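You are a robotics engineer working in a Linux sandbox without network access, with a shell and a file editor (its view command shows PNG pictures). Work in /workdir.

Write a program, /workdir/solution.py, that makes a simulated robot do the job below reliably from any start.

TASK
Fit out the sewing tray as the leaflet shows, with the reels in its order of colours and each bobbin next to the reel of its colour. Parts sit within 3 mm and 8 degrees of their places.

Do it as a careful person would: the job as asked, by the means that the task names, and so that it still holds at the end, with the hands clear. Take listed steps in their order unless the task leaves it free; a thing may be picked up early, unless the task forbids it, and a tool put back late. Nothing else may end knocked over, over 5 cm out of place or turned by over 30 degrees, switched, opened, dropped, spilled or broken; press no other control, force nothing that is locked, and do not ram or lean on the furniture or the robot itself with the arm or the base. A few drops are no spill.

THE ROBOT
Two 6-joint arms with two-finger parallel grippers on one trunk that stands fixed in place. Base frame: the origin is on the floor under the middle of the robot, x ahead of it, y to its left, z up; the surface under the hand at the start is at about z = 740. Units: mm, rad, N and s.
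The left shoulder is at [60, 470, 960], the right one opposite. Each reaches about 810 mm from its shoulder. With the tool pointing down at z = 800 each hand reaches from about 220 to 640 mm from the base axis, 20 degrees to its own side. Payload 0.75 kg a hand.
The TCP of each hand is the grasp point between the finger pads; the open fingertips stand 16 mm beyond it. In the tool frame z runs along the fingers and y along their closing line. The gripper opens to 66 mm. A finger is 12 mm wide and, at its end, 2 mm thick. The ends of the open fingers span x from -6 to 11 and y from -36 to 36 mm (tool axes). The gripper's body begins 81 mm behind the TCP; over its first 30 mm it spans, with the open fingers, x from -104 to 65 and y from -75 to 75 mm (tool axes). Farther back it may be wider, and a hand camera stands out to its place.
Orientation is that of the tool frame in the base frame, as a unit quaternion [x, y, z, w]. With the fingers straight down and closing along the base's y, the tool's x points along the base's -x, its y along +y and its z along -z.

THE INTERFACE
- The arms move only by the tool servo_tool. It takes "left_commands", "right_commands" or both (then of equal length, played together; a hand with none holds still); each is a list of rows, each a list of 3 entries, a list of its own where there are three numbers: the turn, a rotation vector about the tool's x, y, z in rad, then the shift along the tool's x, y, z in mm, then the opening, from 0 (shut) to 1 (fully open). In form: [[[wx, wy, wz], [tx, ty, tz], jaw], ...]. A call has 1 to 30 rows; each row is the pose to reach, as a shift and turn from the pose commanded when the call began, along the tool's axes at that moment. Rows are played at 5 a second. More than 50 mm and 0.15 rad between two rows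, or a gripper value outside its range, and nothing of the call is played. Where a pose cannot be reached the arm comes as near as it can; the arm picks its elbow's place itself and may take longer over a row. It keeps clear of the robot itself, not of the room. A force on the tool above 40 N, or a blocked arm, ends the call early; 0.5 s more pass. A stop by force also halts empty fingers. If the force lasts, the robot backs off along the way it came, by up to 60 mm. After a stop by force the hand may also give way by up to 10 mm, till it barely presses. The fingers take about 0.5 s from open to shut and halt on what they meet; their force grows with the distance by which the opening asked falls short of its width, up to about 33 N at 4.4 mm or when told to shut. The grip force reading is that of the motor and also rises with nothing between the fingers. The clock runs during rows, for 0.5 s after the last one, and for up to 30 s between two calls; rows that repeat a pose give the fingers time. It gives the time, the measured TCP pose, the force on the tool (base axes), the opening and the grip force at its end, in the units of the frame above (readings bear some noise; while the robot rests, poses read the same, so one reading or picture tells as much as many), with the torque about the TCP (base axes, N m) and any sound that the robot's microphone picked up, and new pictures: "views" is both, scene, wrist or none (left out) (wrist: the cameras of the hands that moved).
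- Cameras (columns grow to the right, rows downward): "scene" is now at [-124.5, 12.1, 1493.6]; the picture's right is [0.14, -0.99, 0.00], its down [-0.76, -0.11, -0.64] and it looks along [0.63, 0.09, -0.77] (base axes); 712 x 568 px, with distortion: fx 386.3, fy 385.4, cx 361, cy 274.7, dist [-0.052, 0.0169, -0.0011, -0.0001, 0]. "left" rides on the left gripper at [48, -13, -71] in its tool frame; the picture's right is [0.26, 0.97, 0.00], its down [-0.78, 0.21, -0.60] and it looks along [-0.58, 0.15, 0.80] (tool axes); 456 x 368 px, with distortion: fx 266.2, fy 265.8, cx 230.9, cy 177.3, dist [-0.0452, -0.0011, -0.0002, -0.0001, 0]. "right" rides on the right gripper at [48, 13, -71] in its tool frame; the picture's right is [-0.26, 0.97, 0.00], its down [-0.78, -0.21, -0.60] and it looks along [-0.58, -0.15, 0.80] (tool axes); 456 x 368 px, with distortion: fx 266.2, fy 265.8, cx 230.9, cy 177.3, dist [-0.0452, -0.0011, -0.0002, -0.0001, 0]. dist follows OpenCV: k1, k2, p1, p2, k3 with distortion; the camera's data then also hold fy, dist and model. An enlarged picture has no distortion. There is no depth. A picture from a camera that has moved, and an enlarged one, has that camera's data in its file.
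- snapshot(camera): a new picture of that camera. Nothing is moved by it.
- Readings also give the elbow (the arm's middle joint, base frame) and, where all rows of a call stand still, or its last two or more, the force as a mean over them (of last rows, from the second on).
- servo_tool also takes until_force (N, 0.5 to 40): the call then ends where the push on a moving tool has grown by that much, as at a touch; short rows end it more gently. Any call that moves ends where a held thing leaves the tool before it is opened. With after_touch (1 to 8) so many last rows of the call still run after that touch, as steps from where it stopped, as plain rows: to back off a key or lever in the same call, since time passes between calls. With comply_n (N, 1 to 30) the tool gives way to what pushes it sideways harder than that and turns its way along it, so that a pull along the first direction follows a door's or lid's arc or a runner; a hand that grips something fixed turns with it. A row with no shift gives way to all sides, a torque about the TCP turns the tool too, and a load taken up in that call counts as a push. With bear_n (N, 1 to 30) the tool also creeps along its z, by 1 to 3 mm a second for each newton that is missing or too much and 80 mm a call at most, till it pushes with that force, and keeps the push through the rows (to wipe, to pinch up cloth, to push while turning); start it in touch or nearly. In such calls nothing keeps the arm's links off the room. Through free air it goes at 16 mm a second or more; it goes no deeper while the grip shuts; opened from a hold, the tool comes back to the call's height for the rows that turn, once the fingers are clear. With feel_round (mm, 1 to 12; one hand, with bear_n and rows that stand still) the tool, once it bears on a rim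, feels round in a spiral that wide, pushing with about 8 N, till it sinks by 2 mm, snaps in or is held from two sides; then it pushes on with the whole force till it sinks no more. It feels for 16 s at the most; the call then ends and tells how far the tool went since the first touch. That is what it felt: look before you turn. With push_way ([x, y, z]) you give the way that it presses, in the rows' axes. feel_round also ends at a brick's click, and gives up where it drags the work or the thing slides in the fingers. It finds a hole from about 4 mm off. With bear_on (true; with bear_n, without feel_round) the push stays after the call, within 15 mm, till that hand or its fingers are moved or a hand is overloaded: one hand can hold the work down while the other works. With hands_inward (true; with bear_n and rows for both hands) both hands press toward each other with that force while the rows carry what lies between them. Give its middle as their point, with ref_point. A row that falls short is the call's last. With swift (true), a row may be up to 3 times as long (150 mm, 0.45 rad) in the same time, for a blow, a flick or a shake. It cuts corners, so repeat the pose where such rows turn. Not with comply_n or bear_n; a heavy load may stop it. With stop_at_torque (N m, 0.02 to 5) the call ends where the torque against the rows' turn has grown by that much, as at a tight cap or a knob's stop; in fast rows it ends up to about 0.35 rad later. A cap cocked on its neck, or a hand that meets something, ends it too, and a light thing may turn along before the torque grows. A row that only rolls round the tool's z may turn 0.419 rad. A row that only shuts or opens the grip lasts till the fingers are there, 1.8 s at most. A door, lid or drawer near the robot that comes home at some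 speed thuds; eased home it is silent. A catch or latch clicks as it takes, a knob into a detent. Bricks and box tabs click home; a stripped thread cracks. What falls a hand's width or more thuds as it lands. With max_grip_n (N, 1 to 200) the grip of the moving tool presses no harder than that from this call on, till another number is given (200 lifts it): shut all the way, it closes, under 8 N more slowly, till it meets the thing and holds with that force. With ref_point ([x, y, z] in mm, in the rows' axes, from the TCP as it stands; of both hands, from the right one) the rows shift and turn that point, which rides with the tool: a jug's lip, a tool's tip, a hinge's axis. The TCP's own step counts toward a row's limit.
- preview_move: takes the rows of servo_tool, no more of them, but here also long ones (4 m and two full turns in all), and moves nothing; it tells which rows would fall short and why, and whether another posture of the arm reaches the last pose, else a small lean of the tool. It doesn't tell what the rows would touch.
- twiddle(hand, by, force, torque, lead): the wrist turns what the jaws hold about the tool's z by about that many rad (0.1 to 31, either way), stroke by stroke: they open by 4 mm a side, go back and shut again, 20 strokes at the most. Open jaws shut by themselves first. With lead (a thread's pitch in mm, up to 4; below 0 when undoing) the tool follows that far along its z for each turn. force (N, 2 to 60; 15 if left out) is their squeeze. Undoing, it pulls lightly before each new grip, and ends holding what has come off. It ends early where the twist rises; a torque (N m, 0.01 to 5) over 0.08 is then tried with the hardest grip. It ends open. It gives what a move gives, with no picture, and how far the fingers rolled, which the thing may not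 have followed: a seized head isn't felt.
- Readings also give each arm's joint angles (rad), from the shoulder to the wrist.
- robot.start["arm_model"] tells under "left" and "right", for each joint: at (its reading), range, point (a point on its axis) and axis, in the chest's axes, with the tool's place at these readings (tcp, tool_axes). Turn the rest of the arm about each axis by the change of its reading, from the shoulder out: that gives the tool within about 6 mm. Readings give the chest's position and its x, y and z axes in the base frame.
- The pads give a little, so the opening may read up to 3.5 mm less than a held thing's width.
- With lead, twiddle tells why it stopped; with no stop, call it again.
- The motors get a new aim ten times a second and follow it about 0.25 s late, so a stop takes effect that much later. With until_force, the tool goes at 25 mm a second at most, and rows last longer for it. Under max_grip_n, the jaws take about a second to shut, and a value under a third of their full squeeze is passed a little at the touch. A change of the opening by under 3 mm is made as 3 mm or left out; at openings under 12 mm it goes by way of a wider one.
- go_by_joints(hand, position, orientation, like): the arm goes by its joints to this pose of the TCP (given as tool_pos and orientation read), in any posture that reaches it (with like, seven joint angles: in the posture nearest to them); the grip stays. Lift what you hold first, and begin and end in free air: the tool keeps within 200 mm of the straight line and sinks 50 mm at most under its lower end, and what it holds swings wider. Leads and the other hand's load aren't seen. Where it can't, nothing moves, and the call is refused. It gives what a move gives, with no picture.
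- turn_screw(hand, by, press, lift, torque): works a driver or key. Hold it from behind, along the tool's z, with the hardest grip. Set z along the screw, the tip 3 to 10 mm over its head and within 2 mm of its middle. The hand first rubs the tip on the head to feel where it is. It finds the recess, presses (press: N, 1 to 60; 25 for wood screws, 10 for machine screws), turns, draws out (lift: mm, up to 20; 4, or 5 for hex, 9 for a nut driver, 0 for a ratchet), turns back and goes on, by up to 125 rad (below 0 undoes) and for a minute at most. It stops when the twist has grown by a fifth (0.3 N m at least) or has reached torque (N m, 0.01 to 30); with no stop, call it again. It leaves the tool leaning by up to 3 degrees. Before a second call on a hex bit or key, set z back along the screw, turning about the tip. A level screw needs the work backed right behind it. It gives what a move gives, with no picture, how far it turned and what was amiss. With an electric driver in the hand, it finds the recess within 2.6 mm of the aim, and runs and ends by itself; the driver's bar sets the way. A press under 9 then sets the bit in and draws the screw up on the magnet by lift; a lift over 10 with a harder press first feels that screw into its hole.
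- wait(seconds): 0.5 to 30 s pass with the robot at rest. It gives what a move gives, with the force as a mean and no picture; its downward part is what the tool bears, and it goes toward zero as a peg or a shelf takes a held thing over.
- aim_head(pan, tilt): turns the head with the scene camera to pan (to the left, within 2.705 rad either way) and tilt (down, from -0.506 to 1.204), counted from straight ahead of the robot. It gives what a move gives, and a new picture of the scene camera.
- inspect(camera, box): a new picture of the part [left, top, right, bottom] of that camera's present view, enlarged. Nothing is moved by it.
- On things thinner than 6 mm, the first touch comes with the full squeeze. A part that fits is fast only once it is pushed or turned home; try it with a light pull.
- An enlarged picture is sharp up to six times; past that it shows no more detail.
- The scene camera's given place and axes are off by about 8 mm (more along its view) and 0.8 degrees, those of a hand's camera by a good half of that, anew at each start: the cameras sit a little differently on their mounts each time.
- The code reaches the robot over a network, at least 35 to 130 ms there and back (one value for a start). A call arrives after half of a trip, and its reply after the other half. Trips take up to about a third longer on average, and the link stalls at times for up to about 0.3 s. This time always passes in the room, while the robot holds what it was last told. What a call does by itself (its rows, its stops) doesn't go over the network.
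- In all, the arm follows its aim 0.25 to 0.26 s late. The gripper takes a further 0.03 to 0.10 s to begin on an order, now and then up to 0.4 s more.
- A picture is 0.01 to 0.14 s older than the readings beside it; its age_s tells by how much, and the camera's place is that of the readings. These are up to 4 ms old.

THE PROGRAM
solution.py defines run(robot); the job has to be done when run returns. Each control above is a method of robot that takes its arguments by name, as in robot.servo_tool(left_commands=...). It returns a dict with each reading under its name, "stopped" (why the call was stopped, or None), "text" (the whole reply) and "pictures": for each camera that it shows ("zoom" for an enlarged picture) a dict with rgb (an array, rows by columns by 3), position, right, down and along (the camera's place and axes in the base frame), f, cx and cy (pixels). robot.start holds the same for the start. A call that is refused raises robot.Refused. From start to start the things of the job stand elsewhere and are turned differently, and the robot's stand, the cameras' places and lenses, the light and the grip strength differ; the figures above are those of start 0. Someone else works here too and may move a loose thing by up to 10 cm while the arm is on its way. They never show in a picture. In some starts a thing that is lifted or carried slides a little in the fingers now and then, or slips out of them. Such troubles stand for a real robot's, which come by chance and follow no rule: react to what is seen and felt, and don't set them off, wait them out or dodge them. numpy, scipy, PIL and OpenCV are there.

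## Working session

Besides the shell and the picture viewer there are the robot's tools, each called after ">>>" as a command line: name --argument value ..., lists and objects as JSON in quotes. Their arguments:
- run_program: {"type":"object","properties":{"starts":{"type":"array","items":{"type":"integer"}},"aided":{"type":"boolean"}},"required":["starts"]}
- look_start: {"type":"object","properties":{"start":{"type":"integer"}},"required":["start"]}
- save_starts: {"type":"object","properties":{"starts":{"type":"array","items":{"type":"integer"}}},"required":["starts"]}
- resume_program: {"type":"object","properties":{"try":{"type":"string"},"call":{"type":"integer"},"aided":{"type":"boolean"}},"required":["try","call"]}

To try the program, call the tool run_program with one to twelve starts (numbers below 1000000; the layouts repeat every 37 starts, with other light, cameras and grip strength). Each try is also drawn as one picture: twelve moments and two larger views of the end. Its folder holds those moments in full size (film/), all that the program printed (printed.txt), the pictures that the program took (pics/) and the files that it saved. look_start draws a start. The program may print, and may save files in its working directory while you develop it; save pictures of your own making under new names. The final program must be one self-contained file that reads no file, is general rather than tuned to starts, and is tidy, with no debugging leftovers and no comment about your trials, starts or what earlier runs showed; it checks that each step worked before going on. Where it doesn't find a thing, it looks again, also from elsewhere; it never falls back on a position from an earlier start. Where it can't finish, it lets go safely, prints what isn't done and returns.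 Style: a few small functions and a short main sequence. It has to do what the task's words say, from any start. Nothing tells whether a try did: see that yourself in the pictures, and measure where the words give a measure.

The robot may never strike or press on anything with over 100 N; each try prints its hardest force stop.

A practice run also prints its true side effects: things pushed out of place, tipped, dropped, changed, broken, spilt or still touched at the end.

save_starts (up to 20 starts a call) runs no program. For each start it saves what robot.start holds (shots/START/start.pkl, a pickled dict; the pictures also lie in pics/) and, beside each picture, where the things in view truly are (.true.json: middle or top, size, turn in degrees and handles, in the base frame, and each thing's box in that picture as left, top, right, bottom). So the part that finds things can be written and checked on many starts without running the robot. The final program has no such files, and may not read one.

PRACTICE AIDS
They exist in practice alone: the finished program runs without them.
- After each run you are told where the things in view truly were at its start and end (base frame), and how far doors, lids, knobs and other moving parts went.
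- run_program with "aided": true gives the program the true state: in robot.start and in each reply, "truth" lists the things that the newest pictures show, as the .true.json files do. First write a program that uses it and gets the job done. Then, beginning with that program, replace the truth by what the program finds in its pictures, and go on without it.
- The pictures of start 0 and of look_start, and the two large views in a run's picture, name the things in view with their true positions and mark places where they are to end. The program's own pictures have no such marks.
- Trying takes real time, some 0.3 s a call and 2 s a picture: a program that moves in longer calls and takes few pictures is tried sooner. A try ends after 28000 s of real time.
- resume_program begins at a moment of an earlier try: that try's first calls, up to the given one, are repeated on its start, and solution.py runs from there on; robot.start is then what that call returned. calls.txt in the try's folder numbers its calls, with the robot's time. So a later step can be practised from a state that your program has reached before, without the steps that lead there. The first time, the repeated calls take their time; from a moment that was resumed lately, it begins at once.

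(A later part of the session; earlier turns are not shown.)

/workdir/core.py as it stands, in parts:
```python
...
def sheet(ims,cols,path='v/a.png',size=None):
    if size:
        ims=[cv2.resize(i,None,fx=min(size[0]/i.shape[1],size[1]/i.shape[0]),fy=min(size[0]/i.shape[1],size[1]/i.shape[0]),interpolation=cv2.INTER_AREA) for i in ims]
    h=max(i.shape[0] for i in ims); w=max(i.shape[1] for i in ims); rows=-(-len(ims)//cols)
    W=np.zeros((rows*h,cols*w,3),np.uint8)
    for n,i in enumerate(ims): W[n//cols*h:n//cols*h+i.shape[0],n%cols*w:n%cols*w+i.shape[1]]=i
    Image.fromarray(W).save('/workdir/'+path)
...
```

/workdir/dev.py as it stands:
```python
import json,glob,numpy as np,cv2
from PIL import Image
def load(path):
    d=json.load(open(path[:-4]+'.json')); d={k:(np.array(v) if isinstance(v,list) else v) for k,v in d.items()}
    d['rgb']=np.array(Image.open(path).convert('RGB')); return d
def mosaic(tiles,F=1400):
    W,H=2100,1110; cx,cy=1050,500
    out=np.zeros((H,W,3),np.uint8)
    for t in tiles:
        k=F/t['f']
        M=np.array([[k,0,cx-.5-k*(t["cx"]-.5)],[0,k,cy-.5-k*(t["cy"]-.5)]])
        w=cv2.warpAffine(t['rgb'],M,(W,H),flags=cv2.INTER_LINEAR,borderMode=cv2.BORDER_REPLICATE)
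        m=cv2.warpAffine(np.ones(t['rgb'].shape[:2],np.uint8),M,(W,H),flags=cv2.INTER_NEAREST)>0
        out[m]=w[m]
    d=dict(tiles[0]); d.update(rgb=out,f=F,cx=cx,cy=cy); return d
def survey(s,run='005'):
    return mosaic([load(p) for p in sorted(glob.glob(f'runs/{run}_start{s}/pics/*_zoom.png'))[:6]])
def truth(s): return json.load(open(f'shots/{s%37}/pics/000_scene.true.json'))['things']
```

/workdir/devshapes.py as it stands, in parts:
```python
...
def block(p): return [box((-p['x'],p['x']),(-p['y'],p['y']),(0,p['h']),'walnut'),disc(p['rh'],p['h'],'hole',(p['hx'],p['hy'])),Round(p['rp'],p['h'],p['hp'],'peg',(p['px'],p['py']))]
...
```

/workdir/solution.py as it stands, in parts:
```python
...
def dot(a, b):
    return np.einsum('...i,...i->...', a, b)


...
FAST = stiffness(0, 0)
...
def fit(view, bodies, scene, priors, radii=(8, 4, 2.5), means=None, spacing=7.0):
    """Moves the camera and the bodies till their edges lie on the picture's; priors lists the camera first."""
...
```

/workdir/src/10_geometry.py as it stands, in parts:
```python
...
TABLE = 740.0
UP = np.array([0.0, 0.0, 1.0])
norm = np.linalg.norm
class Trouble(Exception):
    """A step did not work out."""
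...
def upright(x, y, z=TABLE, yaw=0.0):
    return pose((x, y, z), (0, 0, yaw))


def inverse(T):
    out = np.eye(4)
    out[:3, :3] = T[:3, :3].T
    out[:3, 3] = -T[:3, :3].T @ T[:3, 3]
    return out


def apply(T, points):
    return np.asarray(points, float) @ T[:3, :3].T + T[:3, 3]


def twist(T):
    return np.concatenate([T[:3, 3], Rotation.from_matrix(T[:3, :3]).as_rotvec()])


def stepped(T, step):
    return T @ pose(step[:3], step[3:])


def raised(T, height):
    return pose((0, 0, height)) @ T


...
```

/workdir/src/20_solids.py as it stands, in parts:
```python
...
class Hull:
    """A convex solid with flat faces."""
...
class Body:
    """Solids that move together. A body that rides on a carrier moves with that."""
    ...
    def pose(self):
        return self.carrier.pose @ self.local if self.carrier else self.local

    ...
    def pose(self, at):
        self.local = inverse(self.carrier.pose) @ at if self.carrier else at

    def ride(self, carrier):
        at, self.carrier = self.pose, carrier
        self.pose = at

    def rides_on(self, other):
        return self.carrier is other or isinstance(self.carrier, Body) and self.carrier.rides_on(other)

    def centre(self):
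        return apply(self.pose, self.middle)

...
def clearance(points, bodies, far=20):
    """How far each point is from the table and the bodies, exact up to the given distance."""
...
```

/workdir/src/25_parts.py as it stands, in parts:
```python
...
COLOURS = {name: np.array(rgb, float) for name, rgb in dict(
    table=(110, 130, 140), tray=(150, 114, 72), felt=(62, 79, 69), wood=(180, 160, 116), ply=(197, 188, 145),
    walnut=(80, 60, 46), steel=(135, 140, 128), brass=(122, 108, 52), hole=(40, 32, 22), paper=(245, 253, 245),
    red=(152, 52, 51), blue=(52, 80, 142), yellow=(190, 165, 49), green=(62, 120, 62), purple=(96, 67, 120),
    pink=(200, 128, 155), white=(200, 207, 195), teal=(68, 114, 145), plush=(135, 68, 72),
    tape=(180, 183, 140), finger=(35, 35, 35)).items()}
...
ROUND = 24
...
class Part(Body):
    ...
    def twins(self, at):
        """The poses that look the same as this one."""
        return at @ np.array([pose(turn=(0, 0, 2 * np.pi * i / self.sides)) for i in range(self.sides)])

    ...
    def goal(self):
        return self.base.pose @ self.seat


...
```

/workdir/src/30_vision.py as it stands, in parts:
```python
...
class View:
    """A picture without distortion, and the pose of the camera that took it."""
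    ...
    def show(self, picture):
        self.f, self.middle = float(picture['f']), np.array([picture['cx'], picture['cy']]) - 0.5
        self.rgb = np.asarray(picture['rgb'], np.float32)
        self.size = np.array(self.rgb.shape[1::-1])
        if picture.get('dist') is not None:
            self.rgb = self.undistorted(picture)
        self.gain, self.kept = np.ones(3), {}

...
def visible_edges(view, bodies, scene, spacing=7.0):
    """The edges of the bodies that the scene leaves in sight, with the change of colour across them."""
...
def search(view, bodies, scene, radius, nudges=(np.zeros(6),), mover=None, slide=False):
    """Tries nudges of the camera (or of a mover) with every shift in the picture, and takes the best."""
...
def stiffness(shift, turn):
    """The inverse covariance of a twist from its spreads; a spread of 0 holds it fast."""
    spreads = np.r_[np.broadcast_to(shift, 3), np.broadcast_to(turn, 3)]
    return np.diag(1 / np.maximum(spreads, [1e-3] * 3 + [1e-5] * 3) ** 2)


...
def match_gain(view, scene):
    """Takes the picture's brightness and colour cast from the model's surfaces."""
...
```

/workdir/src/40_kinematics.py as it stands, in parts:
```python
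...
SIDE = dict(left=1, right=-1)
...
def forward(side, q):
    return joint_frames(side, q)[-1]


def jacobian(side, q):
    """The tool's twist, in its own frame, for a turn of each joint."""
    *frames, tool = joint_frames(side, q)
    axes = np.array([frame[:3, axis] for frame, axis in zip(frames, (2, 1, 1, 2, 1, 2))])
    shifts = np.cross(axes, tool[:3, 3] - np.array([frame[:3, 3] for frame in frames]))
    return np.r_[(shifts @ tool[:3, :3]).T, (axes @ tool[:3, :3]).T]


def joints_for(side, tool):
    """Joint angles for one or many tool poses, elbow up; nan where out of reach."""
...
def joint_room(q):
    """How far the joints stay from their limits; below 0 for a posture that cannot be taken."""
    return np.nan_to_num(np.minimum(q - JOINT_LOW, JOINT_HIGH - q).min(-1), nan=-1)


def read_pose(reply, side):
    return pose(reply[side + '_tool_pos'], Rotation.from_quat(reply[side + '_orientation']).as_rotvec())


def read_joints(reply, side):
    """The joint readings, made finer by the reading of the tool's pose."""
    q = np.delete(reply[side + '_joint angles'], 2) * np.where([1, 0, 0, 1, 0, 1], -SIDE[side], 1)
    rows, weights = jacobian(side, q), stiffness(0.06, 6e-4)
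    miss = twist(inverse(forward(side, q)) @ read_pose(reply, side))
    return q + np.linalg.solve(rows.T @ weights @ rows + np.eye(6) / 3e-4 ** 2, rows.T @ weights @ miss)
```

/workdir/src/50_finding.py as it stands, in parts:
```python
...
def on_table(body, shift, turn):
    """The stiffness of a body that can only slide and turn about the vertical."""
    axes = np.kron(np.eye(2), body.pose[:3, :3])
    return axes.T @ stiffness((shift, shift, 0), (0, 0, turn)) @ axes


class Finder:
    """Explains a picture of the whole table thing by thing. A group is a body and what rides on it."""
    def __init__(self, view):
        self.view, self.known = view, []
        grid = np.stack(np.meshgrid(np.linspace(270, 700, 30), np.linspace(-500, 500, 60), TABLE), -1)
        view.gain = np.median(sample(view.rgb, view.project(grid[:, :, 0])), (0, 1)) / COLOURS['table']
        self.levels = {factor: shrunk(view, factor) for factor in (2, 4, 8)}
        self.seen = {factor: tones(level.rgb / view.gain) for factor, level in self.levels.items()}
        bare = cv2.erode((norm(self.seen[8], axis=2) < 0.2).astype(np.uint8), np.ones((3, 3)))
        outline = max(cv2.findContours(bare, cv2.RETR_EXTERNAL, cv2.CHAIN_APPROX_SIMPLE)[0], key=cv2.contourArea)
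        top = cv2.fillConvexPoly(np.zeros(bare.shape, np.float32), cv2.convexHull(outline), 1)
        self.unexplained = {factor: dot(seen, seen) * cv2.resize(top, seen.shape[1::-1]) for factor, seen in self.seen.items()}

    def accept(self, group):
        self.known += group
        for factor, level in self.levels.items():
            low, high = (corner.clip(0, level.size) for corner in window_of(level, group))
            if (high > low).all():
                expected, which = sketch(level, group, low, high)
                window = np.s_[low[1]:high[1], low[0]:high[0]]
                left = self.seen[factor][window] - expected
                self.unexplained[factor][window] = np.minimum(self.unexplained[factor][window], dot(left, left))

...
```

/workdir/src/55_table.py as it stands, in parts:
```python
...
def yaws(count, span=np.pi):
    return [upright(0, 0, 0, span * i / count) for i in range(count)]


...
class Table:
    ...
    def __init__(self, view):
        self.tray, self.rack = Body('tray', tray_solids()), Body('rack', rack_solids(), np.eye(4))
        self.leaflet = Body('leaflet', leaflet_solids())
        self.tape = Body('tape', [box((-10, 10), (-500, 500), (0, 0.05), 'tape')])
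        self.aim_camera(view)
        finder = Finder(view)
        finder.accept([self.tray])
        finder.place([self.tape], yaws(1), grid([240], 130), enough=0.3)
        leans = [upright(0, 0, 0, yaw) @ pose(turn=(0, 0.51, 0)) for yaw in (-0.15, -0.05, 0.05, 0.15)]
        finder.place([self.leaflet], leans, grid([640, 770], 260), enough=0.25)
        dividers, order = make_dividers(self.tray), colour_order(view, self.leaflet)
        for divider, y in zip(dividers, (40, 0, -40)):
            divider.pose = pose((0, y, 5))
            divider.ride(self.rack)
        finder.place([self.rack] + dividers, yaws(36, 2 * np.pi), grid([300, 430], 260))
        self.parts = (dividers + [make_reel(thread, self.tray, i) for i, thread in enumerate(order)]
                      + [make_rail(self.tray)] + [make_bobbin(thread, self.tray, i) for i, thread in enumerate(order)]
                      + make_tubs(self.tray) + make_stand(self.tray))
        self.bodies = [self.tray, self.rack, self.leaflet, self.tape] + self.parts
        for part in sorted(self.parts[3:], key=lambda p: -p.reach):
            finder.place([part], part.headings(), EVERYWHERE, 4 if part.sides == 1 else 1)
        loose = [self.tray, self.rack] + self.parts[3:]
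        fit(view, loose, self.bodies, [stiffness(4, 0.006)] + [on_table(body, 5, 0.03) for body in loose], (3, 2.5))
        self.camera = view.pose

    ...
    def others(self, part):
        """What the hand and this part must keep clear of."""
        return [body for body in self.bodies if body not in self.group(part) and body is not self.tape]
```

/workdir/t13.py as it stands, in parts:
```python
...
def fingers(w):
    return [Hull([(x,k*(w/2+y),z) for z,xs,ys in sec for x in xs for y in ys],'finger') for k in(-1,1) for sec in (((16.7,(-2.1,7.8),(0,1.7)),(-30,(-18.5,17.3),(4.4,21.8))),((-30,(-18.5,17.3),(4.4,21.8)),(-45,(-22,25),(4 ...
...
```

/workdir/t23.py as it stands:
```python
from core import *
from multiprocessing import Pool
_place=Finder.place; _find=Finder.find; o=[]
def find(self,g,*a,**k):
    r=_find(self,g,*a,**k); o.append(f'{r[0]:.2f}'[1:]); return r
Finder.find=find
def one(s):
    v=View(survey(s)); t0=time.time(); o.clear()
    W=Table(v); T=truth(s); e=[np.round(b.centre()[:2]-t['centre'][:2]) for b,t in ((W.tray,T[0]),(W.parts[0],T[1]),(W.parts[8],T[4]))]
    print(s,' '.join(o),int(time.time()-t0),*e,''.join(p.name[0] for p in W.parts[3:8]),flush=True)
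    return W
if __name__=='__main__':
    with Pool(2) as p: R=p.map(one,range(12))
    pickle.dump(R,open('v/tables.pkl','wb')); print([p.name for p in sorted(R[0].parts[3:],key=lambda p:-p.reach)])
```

```bash
cd /workdir && python3 - <<'E'
p='src/50_finding.py'; s=open(p).read()
a=s.index("        bare = cv2.erode"); b=s.index("    def accept")
s=s[:a]+'''        self.unexplained = {factor: dot(seen, seen) for factor, seen in self.seen.items()}

    def keep_to_table(self):
        """Takes all that lies beyond the table's edges as explained."""
        bare = cv2.erode((norm(self.seen[8], axis=2) < 0.2).astype(np.uint8), np.ones((3, 3)))
        outline = max(cv2.findContours(bare, cv2.RETR_EXTERNAL, cv2.CHAIN_APPROX_SIMPLE)[0], key=cv2.contourArea)
        top = cv2.fillConvexPoly(np.zeros(bare.shape, np.float32), cv2.convexHull(outline), 1)
        for image in self.unexplained.values():
            image *= cv2.resize(top, image.shape[::-1])

'''+s[b:]
open(p,'w').write(s)
p='src/55_table.py'; s=open(p).read()
s=s.replace("enough=0.25)\n","enough=0.25)\n        finder.keep_to_table()\n")
open(p,'w').write(s)
E
export OMP_NUM_THREADS=1; time python3 t23.py
```

```text
2 .77 .94 .42 .90 .77 .94 .71 .82 .91 .92 .86 .82 .66 .86 .84 .80 .97 .96 .97 .96 .97 11 [-4. -3.] [-3. -3.] [-3. -3.] rbygp
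4 .60 .93 .42 .87 .69 .87 .61 .82 .90 .93 .88 .79 .70 .85 .83 .82 .97 .96 .84 .96 .97 11 [ 5. -5.] [ 5. -4.] [ 4. -4.] rbygp
3 .70 .94 .42 .91 .77 .98 .75 .80 .87 .91 .88 .79 .70 .88 .87 .83 .97 .96 .97 .97 .95 11 [-4. -0.] [-3. -1.] [-6. -2.] rbygp
5 .41 .96 .37 .89 .89 .90 .74 .56 .92 .95 .90 .81 .68 .89 .87 .83 .95 .94 .96 .96 .94 11 [-4. -2.] [-3. -0.] [-3.  0.] rbygp
6 .45 .83 .42 .80 .78 .95 .72 .81 .88 .92 .86 .80 .65 .86 .84 .86 .97 .97 .85 .97 .96 11 [-4.  3.] [-3.  1.] [-7.  0.] rbygp
8 .66 .95 .18 .87 .95 .98 .76 .84 .89 .92 .90 .85 .66 .85 .85 .76 .97 .97 .95 .97 .96 11 [-4. -5.] [-4. -5.] [-3. -4.] rbygp
7 .90 .80 .37 .86 .81 .86 .68 .85 .89 .95 .91 .83 .65 .89 .86 .83 .97 .95 .94 .95 .96 11 [-2. -5.] [-2. -4.] [-0. -4.] rbygp
9 .73 .95 .31 .80 .73 .93 .72 .81 .87 .93 .91 .82 .71 .82 .85 .82 .97 .94 .96 .96 .97 12 [-4. -3.] [-3. -2.] [-1. -2.] rbygp
10 .68 .97 .39 .89 .79 .96 .72 .83 .92 .88 .91 .76 .66 .89 .87 .78 .97 .96 .97 .96 .95 11 [ -2. -11.] [-1. -9.] [ 2. -9.] rbygp
11 .53 .96 .32 .88 .72 .91 .71 .81 .87 .87 .87 .78 .63 .86 .83 .78 .96 .94 .92 .93 .94 12 [-9.  8.] [-10.   7.] [-12.   7.] rbygpmultiprocessing.pool.RemoteTraceback: 
"""
Traceback (most recent call last):
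  File "/workdir/t23.py", line 9, in one
    W=Table(v); T=truth(s); e=[np.round(b.centre()[:2]-t['centre'][:2]) for b,t in ((W.tray,T[0]),(W.parts[0],T[1]),(W.parts[8],T[4]))]
  File "/workdir/src/55_table.py", line 51, in __init__
    finder.place([part], part.headings(), EVERYWHERE, 4 if part.sides == 1 else 1)
    ~~~~~~~~~~~~^^^^^^^^^^^^^^^^^^^^^^^^^^^^^^^^^^^^^^^^^^^^^^^^^^^^^^^^^^^^^^^^^^
  File "/workdir/src/50_finding.py", line 155, in place
    raise Trouble(f'the {group[0].name} is not to be seen')
core.Trouble: the rail is not to be seen
"""

The above exception was the direct cause of the following exception:

Traceback (most recent call last):
  File "/workdir/t23.py", line 13, in <module>
    with Pool(2) as p: R=p.map(one,range(12))
                         ~~~~~^^^^^^^^^^^^^^^
core.Trouble: the rail is not to be seen

real	1m12.323s
user	2m4.188s
sys	0m2.032s
```

```bash
cd /workdir && python3 - <<'E'
from core import *
ims=[]
for s in (0,1,2,11):
    v=View(survey(s)); F=Finder(v); a=(norm(F.seen[8],axis=2)<0.2); F.keep_to_table(); u=F.unexplained[8]
    ims.append(cv2.resize(np.dstack([a*100,(u*400).clip(0,255),(u>0)*100]).astype(np.uint8),None,fx=2.4,fy=2.4))
sheet(ims,2)
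E
```

```text
(no output)
```

View /workdir/v/a.png

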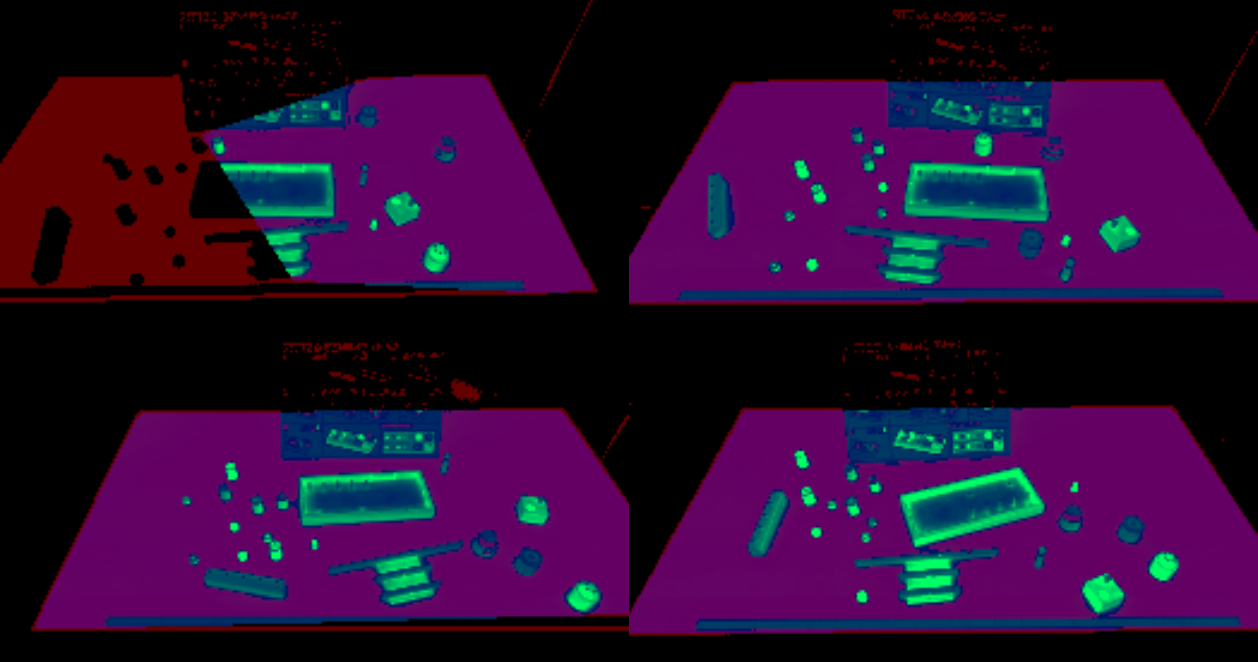

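```bash
cd /workdir && python3 - <<'E'
p='src/50_finding.py'; s=open(p).read()
s=s.replace('''        outline = max(cv2.findContours(bare, cv2.RETR_EXTERNAL, cv2.CHAIN_APPROX_SIMPLE)[0], key=cv2.contourArea)
''','''        patches = cv2.findContours(bare, cv2.RETR_EXTERNAL, cv2.CHAIN_APPROX_SIMPLE)[0]
        outline = np.concatenate([patch for patch in patches if cv2.contourArea(patch) > 1500])
''')
open(p,'w').write(s)
E
cat > src/60_arm.py <<'E'
# ---------------------------------------------------------------- moving an arm

OPEN = 66.0
SAG, BAND = np.array([0, -13, -2, -2, -2, 0]) * 1e-3, np.array([1.5, 17, 7, 1, 1, 1]) * 1e-3
JOINTS = np.arange(6)


class Arm:
    """Moves an arm through postures, leading each joint by as much as its sag and friction hold it back."""

    def __init__(self, robot, side):
        self.robot, self.side, self.opening = robot, side, OPEN
        self.q = read_joints(robot.start, side)
        self.note(robot.start)
        self.aim, self.adrift = self.q, True
        self.leads, self.ways = SAG + np.outer((-1, 1), BAND), np.ones(6, int)

    def note(self, reply):
        self.reply, self.q, self.width = reply, read_joints(reply, self.side), reply[self.side + '_width']

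    def lead(self):
        return self.leads[self.ways, JOINTS]

    def rows_to(self, aims):
        """The aims with so many between them that no row is too long."""
        rows = [self.aim]
        for aim in aims:
            rates = jacobian(self.side, rows[-1]) @ (aim - rows[-1]), jacobian(self.side, aim) @ (aim - rows[-1])
            count = max(max(norm(rate[:3]) / 36, norm(rate[3:]) / 0.1) for rate in rates)
            rows += list(np.linspace(rows[-1], aim, int(max(count, np.abs(aim - rows[-1]).max() / 0.1)) + 2)[1:])
        return rows[1:]

    def play(self, aims, views='none', **options):
        """Gives the aims to the robot as they are; tells why it stopped, if it did."""
        rows = self.rows_to(aims)
        for first in range(0, len(rows), 20):
            steps = [twist(inverse(forward(self.side, self.aim)) @ forward(self.side, row)) for row in rows[first:first + 20]]
            commands = [[step[3:].tolist(), step[:3].tolist(), self.opening / OPEN] for step in steps]
            last = first + 20 >= len(rows)
            self.note(self.robot.servo_tool(**{self.side + '_commands': commands}, views=views if last else 'none', **options))
            if self.reply['stopped']:
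                self.aim, self.adrift = self.q + self.leads.mean(0), True
                return self.reply['stopped']
            self.aim = rows[first + len(steps) - 1]

    def follow(self, postures, views='none', free=True):
        """Runs through postures. A move through free air shows what lead the joints need."""
        aims, at, first = [], self.q, self.q
        for q in postures:
            ways = np.where(np.abs(q - at) > 3e-4, q > at, self.ways)
            if (ways != self.ways)[1:3].any():
                aims.append(at + 0.92 * self.leads[ways, JOINTS] + 0.08 * self.lead())
            self.ways, at = ways, q
            aims.append(q + self.lead())
        stopped = self.play(aims + aims[-1:] * 2, views)
        if free and not stopped:
            miss = (at - self.q).clip(-0.012, 0.012)
            if np.abs(at - first).max() > 0.03:
                self.leads = (self.lead() + 0.7 * miss - BAND * (2 * self.ways - 1)) + np.outer((-1, 1), BAND)
            else:
                self.leads[self.ways, JOINTS] += 0.7 * miss
                self.leads[1 - self.ways, JOINTS] += 0.7 * miss * (miss * (2 * self.ways - 1) < 0)
        return stopped

    def set_jaws(self, opening, views='none', **options):
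        self.opening = float(np.clip(opening, 0, OPEN))
        return self.play([self.aim] * 3, views, **options)

    def resync(self, q):
        """Goes to a posture nearby in a way that tells again what pose the robot is commanded to."""
        tool = forward(self.side, q + SAG)
        try:
            self.note(self.robot.go_by_joints(hand=self.side, position=tool[:3, 3].tolist(),
                                              orientation=Rotation.from_matrix(tool[:3, :3]).as_quat().tolist()))
        except self.robot.Refused:
            return
        if not self.reply['stopped']:
            self.aim, self.adrift, self.leads = q + SAG, False, SAG + np.outer((-1, 1), BAND)
E
cat > src/65_hand.py <<'E'
# ---------------------------------------------------------------- where a hand truly is

PAD = np.array([2.8, 0, 11.0])
FINGER = (16.7, (-2.1, 7.8), (0, 1.7)), (-30, (-18.5, 17.3), (4.4, 21.8)), (-81, (-25, 25), (4, 28))
PIVOT = upright(500, 0)
PLAY = np.r_[1.2, 1.2, 1.2, 0.005, 0.005, 0.005] ** 2


def finger_solids(sign):
    return [Hull([(x, sign * y, z) for z, xs, ys in FINGER[i:i + 2] for x in xs for y in ys], 'finger') for i in (0, 1)]


def adjoint(T):
    """Takes a twist in the frame of T to the frame that T is given in."""
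    R = T[:3, :3]
    return np.block([[R, np.cross(T[:3, 3], R.T).T], [np.zeros((3, 3)), R]])


class Hand(Arm):
    """An arm that learns from its camera how far its readings are off.

    The errors are the place of the arm's base, an offset for each joint, and a rest that changes with the posture.
    """

    def __init__(self, robot, side):
        self.errors = np.zeros(18)
        self.spread = np.diag(np.r_[np.r_[8, 8, 2, 0.004, 0.004, 0.012, 0.02, 0.012, 0.012, 0.045, 0.035, 0.045] ** 2, PLAY])
        self.view, self.held = View(robot.start['pictures'][side]), None
        self.mount = inverse(read_pose(robot.start, side)) @ self.view.pose
        self.fingers = [Body('finger', finger_solids(sign), np.eye(4)) for sign in (-1, 1)]
        super().__init__(robot, side)
        self.find_mount()

    def note(self, reply):
        before = self.q
        super().note(reply)
        kept = np.exp(-norm(self.q - before) / 0.6 - 0.003)
        fading = np.r_[np.ones(12), np.full(6, kept)]
        self.errors *= fading
        self.spread = self.spread * np.outer(fading, fading) + np.diag(np.r_[np.zeros(12), (1 - kept ** 2) * PLAY])
        self.view.pose = self.tool() @ self.mount
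        self.picture = reply.get('pictures', {}).get(self.side)
        self.show_fingers()

    def show_fingers(self):
        for finger, sign in zip(self.fingers, (-1, 1)):
            finger.carrier, finger.local = self.view, inverse(self.mount) @ pose((0, sign * self.width / 2, 0))

    def base(self):
        return stepped(PIVOT, self.errors[:6]) @ inverse(PIVOT)

    def tool(self, q=None):
        """The tool's true pose at these readings, or now."""
        return stepped(self.base() @ forward(self.side, (self.q if q is None else q) + self.errors[6:12]), self.errors[12:])

    def joints(self, tools):
        """The readings at which the tool truly has these poses."""
        rest = inverse(stepped(np.eye(4), self.errors[12:]))
        return joints_for(self.side, inverse(self.base()) @ tools @ rest) - self.errors[6:12]

    def find_mount(self):
        """Finds how the camera sits on the gripper from where it sees the fingers."""
        view, tool, given = self.view, self.tool(), self.view.pose
        view.gain = np.median(view.rgb[:view.size[1] // 2], (0, 1)) / COLOURS['table']
        for finger in self.fingers:
            finger.ride(None)
        search(view, self.fingers, self.fingers, 28, [np.r_[0, 0, z, 0, 0, 0] for z in range(-9, 10, 3)], slide=True)
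        self.found = fit(view, self.fingers, self.fingers, [stiffness(3, 0.006), FAST, FAST], (8, 4, 3),
            means=[given] + [finger.pose for finger in self.fingers])
        self.mount = inverse(tool) @ view.pose
        self.show_fingers()

    def sensitivity(self):
        """The camera's twist for each of the errors."""
        rows = np.c_[adjoint(inverse(self.tool()) @ PIVOT), jacobian(self.side, self.q + self.errors[6:12]), np.eye(6)]
        return adjoint(inverse(self.mount)) @ rows

    def expose(self, table):
        """Brings the newest picture into the view; gives the scene that it should show."""
        if self.picture is None:
            self.picture = self.robot.snapshot(camera=self.side)['pictures'][self.side]
        self.view.show(self.picture)
        scene = table.bodies + self.fingers
        match_gain(self.view, scene)
        return scene

    def look(self, table):
        """Corrects the hand's pose and the things in sight by a picture; gives the share of each that is seen."""
        view, scene, rows = self.view, self.expose(table), self.sensitivity()
        things = [body for body in table.bodies if body not in (table.tape, table.leaflet) and not body.rides_on(view)
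                  and norm(body.centre() - self.tool()[:3, 3]) < 260 + body.reach / 2]
        things = [things[i] for i in np.unique(visible_edges(view, things, scene, 12).owner)] if things else []
        if not things:
            return {}
        expected, before = rows @ self.spread @ rows.T, [view.pose] + [body.pose for body in things]
        sigma = np.sqrt(expected.diagonal())
        radius = 3 * view.f * np.hypot(sigma[:2].max() / 150, sigma[3:5].max())
        if radius > 5:
            depths, rolls = ((-1.5, 0, 1.5) if sigma[2] > 3 else (0,)), (np.arange(-2, 2.1, 0.8) if sigma[5] > 0.015 else (0,))
            search(view, things, scene, min(radius + 4, 56), [sigma * (0, 0, z, 0, 0, a) for z in depths for a in rolls])
        priors = [np.linalg.inv(expected)] + [table.freedom(body) for body in things]
        result = fit(view, things, scene, priors, (12, 8, 5, 3, 2.5) if radius > 16 else (7, 4, 2.5), before)
        trusted = result.support @ result.count > max(0.4 * result.count.sum(), 8)
        for body, at, support in zip(things, before[1:], result.support):
            if support < 0.35 or not trusted:
                body.pose = at
        if trusted:
            gain = self.spread @ rows.T @ priors[0]
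            self.errors += gain @ twist(inverse(before[0]) @ view.pose)
            self.spread += gain @ (np.linalg.inv(result.camera) - expected) @ gain.T
        view.pose = self.tool() @ self.mount
        return {body: support * trusted for body, support, count in zip(things, result.support, result.count) if count > 3}
E
python3 - <<'E'
p='/workdir/src/55_table.py'; s=open(p).read()
s+='''
    def freedom(self, body):
        """The stiffness with which a picture may correct a body's pose."""
        if body is self.tray:
            return FAST
        return on_table(body, 0.3, 0.004) if body.rides_on(self.tray) else on_table(body, 2, 0.015)
'''
open(p,'w').write(s)
E
export OMP_NUM_THREADS=1; time python3 t23.py | cut -c1-200; python3 - <<'E'
import pickle; d=pickle.load(open('/workdir/shots/0/start.pkl','rb')); print(d.keys(), d['pictures']['left'].keys())
E
```

```text
0 .78 .95 .43 .87 .73 .96 .72 .83 .88 .93 .90 .83 .63 .87 .87 .89 .97 .95 .96 .96 .95 11 [-2. 10.] [-1.  7.] [-11.   6.] rbygp
2 .77 .94 .42 .90 .77 .94 .71 .82 .91 .92 .86 .82 .66 .86 .84 .80 .97 .96 .97 .96 .97 12 [-4. -3.] [-3. -3.] [-3. -3.] rbygp
3 .70 .94 .42 .91 .77 .98 .75 .80 .87 .91 .88 .79 .70 .88 .87 .83 .97 .96 .97 .97 .95 10 [-4. -0.] [-3. -1.] [-6. -2.] rbygp
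1 .76 .93 .45 .91 .84 .92 .57 .79 .89 .89 .91 .84 .72 .89 .85 .80 .97 .97 .95 .97 .96 11 [-2. -8.] [-3. -8.] [-5. -8.] rbygp
6 .45 .83 .42 .80 .78 .95 .72 .81 .88 .92 .86 .80 .65 .86 .84 .86 .97 .97 .85 .97 .96 10 [-4.  3.] [-3.  1.] [-7.  0.] rbygp
4 .60 .93 .42 .87 .69 .87 .61 .82 .90 .93 .88 .79 .70 .85 .83 .82 .97 .96 .84 .96 .97 11 [ 5. -5.] [ 5. -4.] [ 4. -4.] rbygp
7 .90 .80 .37 .86 .81 .86 .68 .85 .89 .95 .91 .83 .65 .89 .86 .83 .97 .95 .94 .95 .96 11 [-2. -5.] [-2. -4.] [-0. -4.] rbygp
5 .41 .96 .37 .89 .89 .90 .74 .56 .92 .95 .90 .81 .68 .89 .87 .83 .95 .94 .96 .96 .94 12 [-4. -2.] [-3. -0.] [-3.  0.] rbygp
8 .66 .95 .18 .87 .95 .98 .76 .84 .89 .92 .90 .85 .66 .85 .85 .76 .97 .97 .95 .97 .96 11 [-4. -5.] [-4. -5.] [-3. -4.] rbygp
10 .68 .97 .39 .89 .79 .96 .72 .83 .92 .88 .91 .76 .66 .89 .87 .78 .97 .96 .97 .96 .95 11 [ -2. -11.] [-1. -9.] [ 2. -9.] rbygp
9 .73 .95 .31 .80 .73 .93 .72 .81 .87 .93 .91 .82 .71 .82 .85 .82 .97 .94 .96 .96 .97 11 [-4. -3.] [-3. -2.] [-1. -2.] rbygp
11 .53 .96 .32 .88 .72 .91 .71 .81 .87 .87 .87 .78 .63 .86 .83 .78 .96 .94 .92 .93 .94 11 [-9.  8.] [-10.   7.] [-12.   7.] rbygp
['rail', 'block', 'pincushion', 'canister', 'ribbon', 'needle case', 'red reel', 'blue reel', 'yellow reel', 'green reel', 'purple reel', 'thimble', 'red bobbin', 'blue bobbin', 'yellow bobbin', 'gree
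dict_keys(['stopped', 'text', 'clock', 'left_tool_pos', 'left_orientation', 'left_wrist_force', 'left_ft_torque', 'left_width', 'left_finger_force', 'left_joint angles', 'left_elbow', 'right_tool_pos', 'right_orientation', 'right_wrist_force', 'right_ft_torque', 'right_width', 'right_finger_force', 'right_joint angles', 'right_elbow', 'chest position', 'chest axes', 'head pan, tilt', 'pictures', 'arm_model']) dict_keys(['position', 'right', 'down', 'along', 'f', 'cx', 'cy', 'fy', 'dist', 'model', 'age_s', 'rgb'])
real	1m12.004s
user	2m17.723s
sys	0m2.266s
```

```bash
cd /workdir && cat >> src/65_hand.py <<'E'

    def take(self, part, grip):
        """Counts a part as held. The pads have set it square and in the middle between them."""
        pad = self.tool() @ pose(PAD)
        planned = inverse(grip @ pose(PAD))
        off = twist(inverse(pad) @ part.pose @ inverse(planned)) * (1, 0, 1, 0, 1, 0)
        part.pose = stepped(pad, off) @ planned
        part.ride(self.view)
        self.held, self.taken = part, part.local

    def look_at_held(self, table):
        """Corrects how the held part sits in the fingers; gives the share of it that is seen."""
        view, scene, part = self.view, self.expose(table), self.held
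        to_pad = adjoint(inverse(self.tool() @ pose(PAD)) @ part.pose)
        firm = to_pad.T @ stiffness((0.6, 0.5, 0.4), (0.008, 0.012, 0.008)) @ to_pad
        return fit(view, [part], scene, [FAST, firm], (4, 2.5), [view.pose, view.pose @ self.taken], 4).support[0]

    def line_to(self, target):
        """The postures along the straight way to a pose."""
        start = self.tool()
        step = twist(inverse(start) @ target)
        count = int(norm(step[:3]) / 15) + 1
        postures = self.joints(np.array([stepped(start, step * (i + 1) / count) for i in range(count)]))
        if joint_room(postures).min() < -0.06:
            raise Trouble('a pose is out of reach')
        return postures

    def miss(self, target):
        """How far the fingertips, or the held part, are from where they would be at this pose."""
        points = apply(inverse(self.tool()), self.held.corners()) if self.held else PAD + np.diag((0, self.width / 2, 0))
        return norm((apply(self.tool(), points) - apply(target, points)) * (1, 1, 0.5), axis=1).max()

    def reach(self, target, tolerance=1.0, tries=3):
        for _ in range(tries):
            stopped = self.follow(self.line_to(target))
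            if stopped:
                raise Trouble(stopped)
            if self.miss(target) < tolerance:
                break
E
cat > src/70_planning.py <<'E'
# ---------------------------------------------------------------- choosing hand, grip and way

HOVER = 82.0
TILTS = np.radians([-40, -30, -20, -10, 0, 10, 20, 30, 40])
TUCKED = np.array([0, 0, 1.7, 0, 1.2, 0])


def gripper_points(opening):
    """Points on the gripper's outside, and the room that each needs."""
    levels = [np.ravel([z, *xs, *ys]) for z, xs, ys in FINGER[::-1]]
    points = []
    for z in (16.7, 13, 9, 5, 0, -6, -13, -21, -30, -42, -55, -68):
        _, x0, x1, y0, y1 = (np.interp(z, [level[0] for level in levels], column) for column in np.transpose(levels))
        outline = [(x, y1) for x in np.linspace(x0, x1, 4)] + [(x0, y0), (x1, y0)]
        points += [(x, sign * (opening / 2 + y), z) for x, y in outline for sign in (-1, 1)]
    blocks = (((-32, 32), (-75, 75), (-81, -81)), ((-104, -40), (-22, 22), (-125, -90)), ((40, 65), (-26, 26), (-85, -66)),
              ((-30, 30), (-30, 30), (-170, -170)))
    body = [point for block in blocks
            for point in itertools.product(*(np.linspace(a, b, int((b - a) / 20 + 1.9)) for a, b in block))]
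    return np.array(points + body), np.r_[np.zeros(len(points)), np.full(len(body), 6.0)]


def gaps_at(tools, points, needs, bodies):
    """The least clearance of the points at each pose of the tool."""
    gaps = [(clearance(points @ some[:, :3, :3].transpose(0, 2, 1) + some[:, None, :3, 3], bodies) - needs).min(1)
            for some in np.array_split(tools, len(tools) // 1000 + 1)]
    return np.concatenate(gaps)


def grips_of(part):
    """The tool's poses in the part's frame at which it may be held, and how little each is liked."""
    closings = {ROUND: [0], 1: [0, np.pi] if part.width < 30 else np.arange(4) * np.pi / 2}.get(part.sides, [0, np.pi])
    grips, costs = [], []
    for offset, closing, tilt in itertools.product(part.offsets, closings, TILTS):
        level = part.level + 5.7 * np.cos(tilt) + 5 * abs(np.sin(tilt))
        grips.append(pose((offset, 0, level), (0, 0, closing)) @ pose(turn=(0, np.pi + tilt, 0)) @ pose(-PAD))
        costs.append(1.5 * tilt ** 2 + (offset / 50) ** 2)
    return np.array(grips), np.array(costs)


def opening_for(part, gap):
    return min(max(part.width + 2 * gap, 14), OPEN)


def lift_for(part, at):
    """How far a part at this pose is lifted to be carried."""
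    return max(TABLE + HOVER - apply(at, list(itertools.product(*zip(part.low, part.high))))[:, 2].min(), 40)


def ratings(hand, part, at, grips, gap, bodies):
    """For each grip the cost of holding the part at this pose, and the tool's pose that it is for."""
    tools = part.twins(at)[:, None] @ grips
    room = np.minimum(joint_room(hand.joints(tools)), joint_room(hand.joints(raised(tools, lift_for(part, at)))))
    fine, costs = room > 0, np.full(room.shape, np.inf)
    gaps = gaps_at(tools[fine], *gripper_points(opening_for(part, gap)), bodies)
    costs[fine] = np.where(gaps > 0.5, 0.05 / (room[fine] + 0.02) + 3 / gaps.clip(0.1), np.inf)
    best = costs.argmin(0), np.arange(len(grips))
    return costs[best], tools[best]


@dataclass
class Leg:
    """One carry of a part: the tool's poses in the part's frame at both ends, and where the part goes."""
    cost: float
    hand: Hand
    grip: np.ndarray
    release: np.ndarray
    target: np.ndarray = None


def free_spots(table, part):
    """Poses on the bare table, within reach, at which a part may be set down for a new grip."""
    spots = np.array(list(itertools.product(range(290, 620, 30), range(-300, 301, 30), [TABLE + 10])), float)
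    outline = part.low + (part.high - part.low) * np.array(list(itertools.product(np.linspace(0, 1, 9), (0, 1), [0])))
    headings = yaws(1) if part.sides == ROUND else yaws(12 // part.sides, 2 * np.pi / part.sides)
    found = []
    for heading in headings:
        points = spots[:, None] + apply(heading, outline) + 10 * UP
        room = clearance(points, table.others(part)).min(1) + 0.2 * clearance(spots + 50 * UP, table.others(part), 60)
        for side in (-1, 0, 1):
            merit = room - 0.03 * norm(spots[:, :2] - (330, 170 * side), axis=1)
            if room[merit.argmax()] > 22:
                found.append(upright(*spots[merit.argmax(), :2]) @ heading)
    return found


def plan(hands, table, part):
    """The next leg on the part's way to its seat: straight there, or to a spot from which it goes on."""
    (grips, dislike), bodies = grips_of(part), table.others(part)
    starts = [ratings(hand, part, part.pose, grips, 4.5, bodies) for hand in hands]
    ends = [ratings(hand, part, part.goal(), grips, 2, bodies) for hand in hands]

    def best_leg(firsts, seconds, first_at, second_at):
        costs = np.array([first[0] + second[0] + dislike for first, second in zip(firsts, seconds)])
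        h, g = np.unravel_index(costs.argmin(), costs.shape)
        return Leg(costs[h, g], hands[h], inverse(first_at) @ firsts[h][1][g], inverse(second_at) @ seconds[h][1][g])

    best = best_leg(starts, ends, part.pose, part.goal())
    for spot in free_spots(table, part) if best.cost > 5 else ():
        stops = [ratings(hand, part, spot, grips, 4.5, bodies) for hand in hands]
        leg = best_leg(starts, stops, part.pose, spot)
        leg.cost, leg.target = leg.cost + best_leg(stops, ends, spot, part.goal()).cost + 1.5, spot
        best = min(best, leg, key=lambda option: option.cost)
    if np.isinf(best.cost):
        raise Trouble('no grip reaches it')
    return best


def way_to(hand, table, q):
    """Postures from the present one to another, drawn in toward the shoulder as far as the things need."""
    points, needs = gripper_points(hand.opening)
    if hand.held:
        corners = apply(inverse(hand.tool()), hand.held.corners())
        load = np.concatenate([np.linspace(corners[i], corners[i + 4], 12) for i in range(4)])
        points, needs = np.r_[points, load], np.r_[needs, np.zeros(len(load))]
    bodies = [body for body in table.bodies if not body.rides_on(hand.view)]
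    share = np.linspace(0, 1, int(np.abs(q - hand.q).max() / 0.07) + 3)[:, None]
    line, found = hand.q + share * (q - hand.q), []
    for tuck in (0, 0.1, 0.2, 0.35, 0.5, 0.75, 1):
        way = line + tuck * np.sin(np.pi * share).clip(0) ** 0.7 * (TUCKED - line) * (0, 1, 1, 1, 1, 0)
        gaps = gaps_at(np.array([hand.tool(posture) for posture in way]), points, needs, bodies)
        found.append((gaps.min(), way[1:]))
        if gaps.min() > min(gaps[0], gaps[-1]) - 1:
            break
    return max(found, key=lambda f: f[0])[1]
E
cat > t24.py <<'E'
from core import *
import sys
class R: pass
def mk(s):
    r=R(); r.start=pickle.load(open(f'shots/{s}/start.pkl','rb')); return [Hand(r,h) for h in SIDE]
import core
class U(pickle.Unpickler):
    def find_class(self,m,n): return getattr(core,n) if m in('core','__main__') else super().find_class(m,n)
W=U(open('v/tables.pkl','rb')).load()
for s in map(int,sys.argv[1:]):
    H=mk(s); T=W[s]; o=[]; t0=time.time()
    for p in T.parts:
        for k in range(3):
            try: L=plan(H,T,p)
            except Trouble as e: o.append(p.name+' FAIL'); break
            tilt=np.degrees(np.arcsin(L.grip[2,0]))
            o.append(f'{p.name[:3]}{p.name.split()[-1][0]}:{L.hand.side[0]}{tilt:+.0f}/{L.cost:.1f}'+('' if L.target is None else f'@{L.target[0,3]:.0f},{L.target[1,3]:.0f}'))
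            if L.target is None: break
            p.ride(None); p.pose=L.target
        p.ride(None); p.pose=p.goal(); p.ride(p.base)
    print(s,[round(h.found.support.min(),2) for h in H],' '.join(o),int(time.time()-t0),flush=True)
E
export OMP_NUM_THREADS=1; (python3 t24.py 0 1 2 3 4 5 & python3 t24.py 6 7 8 9 10 11; wait)
```

```text
0 [np.float64(0.85), np.float64(0.9)] lond:l-10/1.4 shod:l+10/1.4 shod:l+10/1.5 redr:l+10/0.7 blur:l+10/0.8 yelr:l-0/0.7 grer:l+10/0.9 purr:l+10/0.8 rair:l+10/0.8 redb:l+10/2.2 blub:l-0/2.2 yelb:l-0/2.2 greb:l+10/2.2 purb:l+10/2.3 pinp:r-40/1.7 canc:r-20/1.1 ribbon FAIL blob:r+30/2.7 thit:r+10/1.4 neec:r-10/0.8 1
6 [np.float64(0.89), np.float64(0.9)] lond:r+30/2.8 shod:r+30/2.0 shod:r+10/1.5 redr:l-40/1.8 blue reel FAIL yellow reel FAIL grer:l-10/4.5@320,0 grer:r-40/2.3 purr:l+10/4.1@320,0 purr:r+40/1.8 rail FAIL redb:l+20/2.5 blub:l+30/2.7 yelb:l-30/2.8 greb:r+30/2.8 purb:l-40/4.4 pinp:r-30/1.3 canc:r-20/0.9 ribr:r-20/1.0 blob:r+30/2.9 thimble FAIL neec:r-10/0.7 1
1 [np.float64(0.8), np.float64(0.7)] lond:r+20/1.6 shod:r+10/1.4 shod:r-10/1.4 redr:l+20/1.0 blur:l-20/1.4 yelr:l-30/1.6 grer:l-30/2.3 purr:l-20/3.5@320,-30 purr:r+10/0.9 rair:l+20/1.1 redb:l+10/2.3 blub:l+10/2.3 yelb:l+20/2.4 greb:l-20/2.6 purb:l+30/2.8 pinp:r+30/1.8 canc:r-10/0.8 ribr:r-10/0.8 blob:r+30/2.8 thit:r-0/1.2 neec:r-0/0.6 1
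7 [np.float64(0.91), np.float64(0.89)] lond:l-30/2.3 shod:l-40/2.9 shod:r+20/1.9 redr:l-20/1.0 blur:l+20/1.1 yelr:l-30/1.6 grer:l-30/1.6 purr:l-30/2.1 rair:l+10/0.9 redb:l+10/2.2 blub:l+10/2.3 yelb:l+10/2.3 greb:l+20/2.4 purb:l-20/2.5 pinp:r+40/1.8 canc:r+30/1.2 ribr:r-20/1.2 blob:r+30/2.8 thit:r+10/1.4 neec:r+10/0.8 0
8 [np.float64(0.75), np.float64(0.78)] lond:r+10/1.7 shod:r+10/1.3 shod:r+10/1.3 redr:l+30/1.4 blur:l-40/2.4 yelr:l+10/3.5@380,0 yelr:r+30/1.3 grer:l-30/4.0@380,0 grer:r+20/1.1 purr:l-20/3.5@380,0 purr:r+20/1.1 rair:r+20/1.1 redb:l+20/2.5 blub:l+30/2.7 yelb:l-30/3.0 greb:r+20/2.7 purb:r+30/2.9 pinp:r+10/1.0 canc:r+10/0.8 ribr:r-10/0.9 blob:r+30/3.2 thit:r-0/1.2 neec:r-10/0.7 1
2 [np.float64(0.82), np.float64(0.69)] lond:r+20/1.7 shod:r+10/1.3 shod:r+10/1.3 redr:l+30/1.6 blur:l-20/4.1@320,0 blur:r-40/1.7 yelr:l-20/3.8@320,0 yelr:r+30/1.4 grer:l-10/3.4@320,0 grer:r+20/1.2 purr:l+10/3.4@320,0 purr:r+20/1.1 rair:r+20/1.6 redb:l+20/2.5 blub:l-30/2.8 yelb:l-40/3.1 greb:r+40/3.3 purb:l+10/6.1@320,0 purb:r+10/2.3 pinp:r+20/1.1 canc:r+10/0.8 ribr:r-10/0.9 blob:r+30/3.0 thit:r+10/1.4 neec:r-10/0.8 1
9 [np.float64(0.73), np.float64(0.93)] lond:r+10/1.6 shod:r-10/1.4 shod:r-10/1.4 redr:l+20/1.2 blur:l-30/1.8 yelr:l-40/2.7 grer:r-40/1.8 purr:l-10/3.3@320,0 purr:r+20/1.1 rair:l+30/1.6 redb:l+20/2.4 blub:l+30/2.7 yelb:l+40/3.0 greb:l+40/3.8 purb:r+30/3.0 pinp:r+10/1.1 canc:r-30/1.2 ribr:r+10/0.9 blob:r-10/3.6 thit:r-0/1.2 neec:r+10/0.6 1
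10 [np.float64(0.94), np.float64(0.84)] lond:r+30/2.0 shod:r+20/1.6 shod:r+10/1.4 redr:l+20/1.1 blur:l-30/1.6 yelr:l-30/2.0 grer:l-40/3.3 purr:l-20/3.7@320,-30 purr:r+30/1.3 rair:l+20/1.2 redb:l+10/2.3 blub:l+10/2.4 yelb:l+20/2.4 greb:l+20/2.6 purb:l+30/2.7 pinp:r-20/1.0 canc:r-10/0.8 ribr:r-10/1.0 blob:r+30/2.7 thit:r-0/1.2 neec:r-10/0.7 1
3 [np.float64(0.65), np.float64(0.92)] long divider FAIL shod:r+20/1.9 shod:r+20/1.6 redr:l-40/1.7 blue reel FAIL yellow reel FAIL grer:l-20/4.8@320,-30 grer:r+40/2.3 purr:l+10/4.2@320,-30 purr:r+40/1.9 rair:l+40/3.4 redb:l+20/2.5 blub:l+30/2.7 yelb:l+30/3.1 greb:l+40/3.5 purb:l+10/6.3@320,-30 purb:r+20/2.5 pinp:r+30/1.4 canc:r+20/1.0 ribr:r-20/1.0 blob:r-10/5.1@320,-180 blob:r+30/2.7 thit:r+10/1.3 neec:r+10/0.7 3
4 [np.float64(0.87), np.float64(0.96)] lond:r+30/3.2 shod:r-40/2.9 shod:r+20/1.7 redr:l+20/1.1 blur:l-30/1.6 yelr:l-40/2.6 grer:l-30/2.3 purr:l-30/4.7@320,0 purr:r+40/1.9 rair:l+20/1.1 redb:l+10/2.3 blub:l+10/2.3 yelb:l+10/2.4 greb:l+20/2.5 purb:l+20/2.6 pinp:r-30/1.4 canc:r-20/1.0 ribr:r-20/1.1 blob:r-10/3.8 thit:l-40/2.5 neec:r+10/0.7 1
5 [np.float64(0.73), np.float64(0.8)] lond:l-30/2.4 shod:r+20/1.6 shod:r+10/1.5 redr:l+10/0.8 blur:l-30/1.3 yelr:l-30/1.5 grer:l+30/1.6 purr:l-40/2.5 rair:l+20/1.1 redb:l+10/2.2 blub:l+10/2.3 yelb:l+20/2.4 greb:l+20/2.6 purb:l-30/2.9 pinp:r+30/1.4 canc:r+20/1.2 ribr:r+10/1.0 blob:r+30/2.8 thit:r-10/1.3 neec:r+10/0.7 1
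11 [np.float64(0.68), np.float64(0.74)] lond:r+10/4.6@320,-120 lond:r+20/1.7 shod:r-30/2.1 shod:r+20/1.8 redr:l+10/3.0@320,-60 redr:r-0/0.7 blur:l-20/3.2@320,-60 blur:r-0/0.8 yelr:l-20/3.2@320,-60 yelr:r-10/0.8 grer:l-40/2.1 purr:l-30/1.5 rail FAIL redb:r+30/2.9 blub:l+10/6.3@320,-60 blub:r+20/2.4 yelb:l+10/6.3@320,-60 yelb:r+20/2.5 greb:l+10/6.3@320,-60 greb:r+20/2.5 purb:l+40/3.2 pinp:r-20/1.1 canc:r-20/1.1 ribr:r-30/1.4 blob:r+10/5.0@350,-60 blob:l+30/2.9 thit:r-40/2.3 neec:r+30/1.5 4
```

```bash
cd /workdir
cat > t25.py <<'E'
exec(open('t24.py').read().split("for s in map")[0])
for s,name in ((0,'ribbon'),(3,'long divider'),(3,'yellow reel'),(6,'rail'),(6,'thimble'),(11,'rail')):
    W=U(open('v/tables.pkl','rb')).load(); H=mk(s); T=W[s]
    for p in T.parts:
        if p.name==name: break
        p.ride(None); p.pose=p.goal(); p.ride(p.base)
    G,dis=grips_of(p); print(s,name,p.pose[:2,3],p.goal()[:2,3],'spots',len(free_spots(T,p)))
    for h in H:
        for at,tag in ((p.pose,'pick'),(p.goal(),'place')):
            tools=p.twins(at)[:,None]@G; room=np.minimum(joint_room(h.joints(tools)),joint_room(h.joints(raised(tools,lift_for(p,at)))))
            gaps=gaps_at(tools.reshape(-1,4,4),*gripper_points(opening_for(p,2)),T.others(p)).reshape(room.shape)
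            g=np.where(room>0,gaps,-99).max(0).reshape(-1,len(TILTS)).max(0)
            print('  ',h.side,tag,' '.join('  . ' if x==-99 else '%4.0f'%x for x in g))
E
python3 t25.py
```

```text
0 ribbon [ 719.69 -145.64] [448.14  52.17] spots 3
   left pick   .    .    .    .    .    .    .    .    . 
   left place    7    9    8    8    7    8    8    9    7
   right pick   .    .    .    .    .    .    .    .    . 
   right place    9    9    8   .    .    .     8    9    9
3 long divider [440.67  13.69] [596.42 -62.12] spots 36
   left pick   14   14   14   14   14   14   14   14   14
   left place   .    .    .    .    .    .    .    .    . 
   right pick   14   14   14   14   14   14   14    9   13
   right place   .    .    .    .    .    .    .    .    . 
3 yellow reel [724.21 255.68] [621.48   0.11] spots 3
   left pick   14   .    .    .    .    .    .    .    14
   left place   .    .    .    .    .    .    .    .    . 
   right pick   .    .    .    .    .    .    .    .    . 
   right place   .    .    .    .    .    .    .    .    . 
6 rail [324.24 155.29] [559.82  14.43] spots 18
   left pick   14   14   14   14   14   14   14   14   14
   left place   .    .    .    .    .    .    .    .    . 
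   right pick   14   14   14   .    .    .    .    .    . 
   right place   .    .    .    .    .    .    .    .    . 
6 thimble [ 743.16 -258.52] [ 534.68 -149.59] spots 3
   left pick   .    .    .    .    .    .    .    .    . 
   left place   .    .    .    .    .    .    .    .    . 
   right pick   .    .    .    .    .    .    .    .    . 
   right place    5    5    5    6    6    5    5    5    5
11 rail [470.22 394.33] [ 568.02 -108.12] spots 18
   left pick   .    .    14   14   14   14   14   14   14
   left place   .    .    .    .    .    .    .    .    . 
   right pick   .    .    .    .    .    .    .    .    . 
   right place   .    .    .    .    .    .    .    .    . 
```

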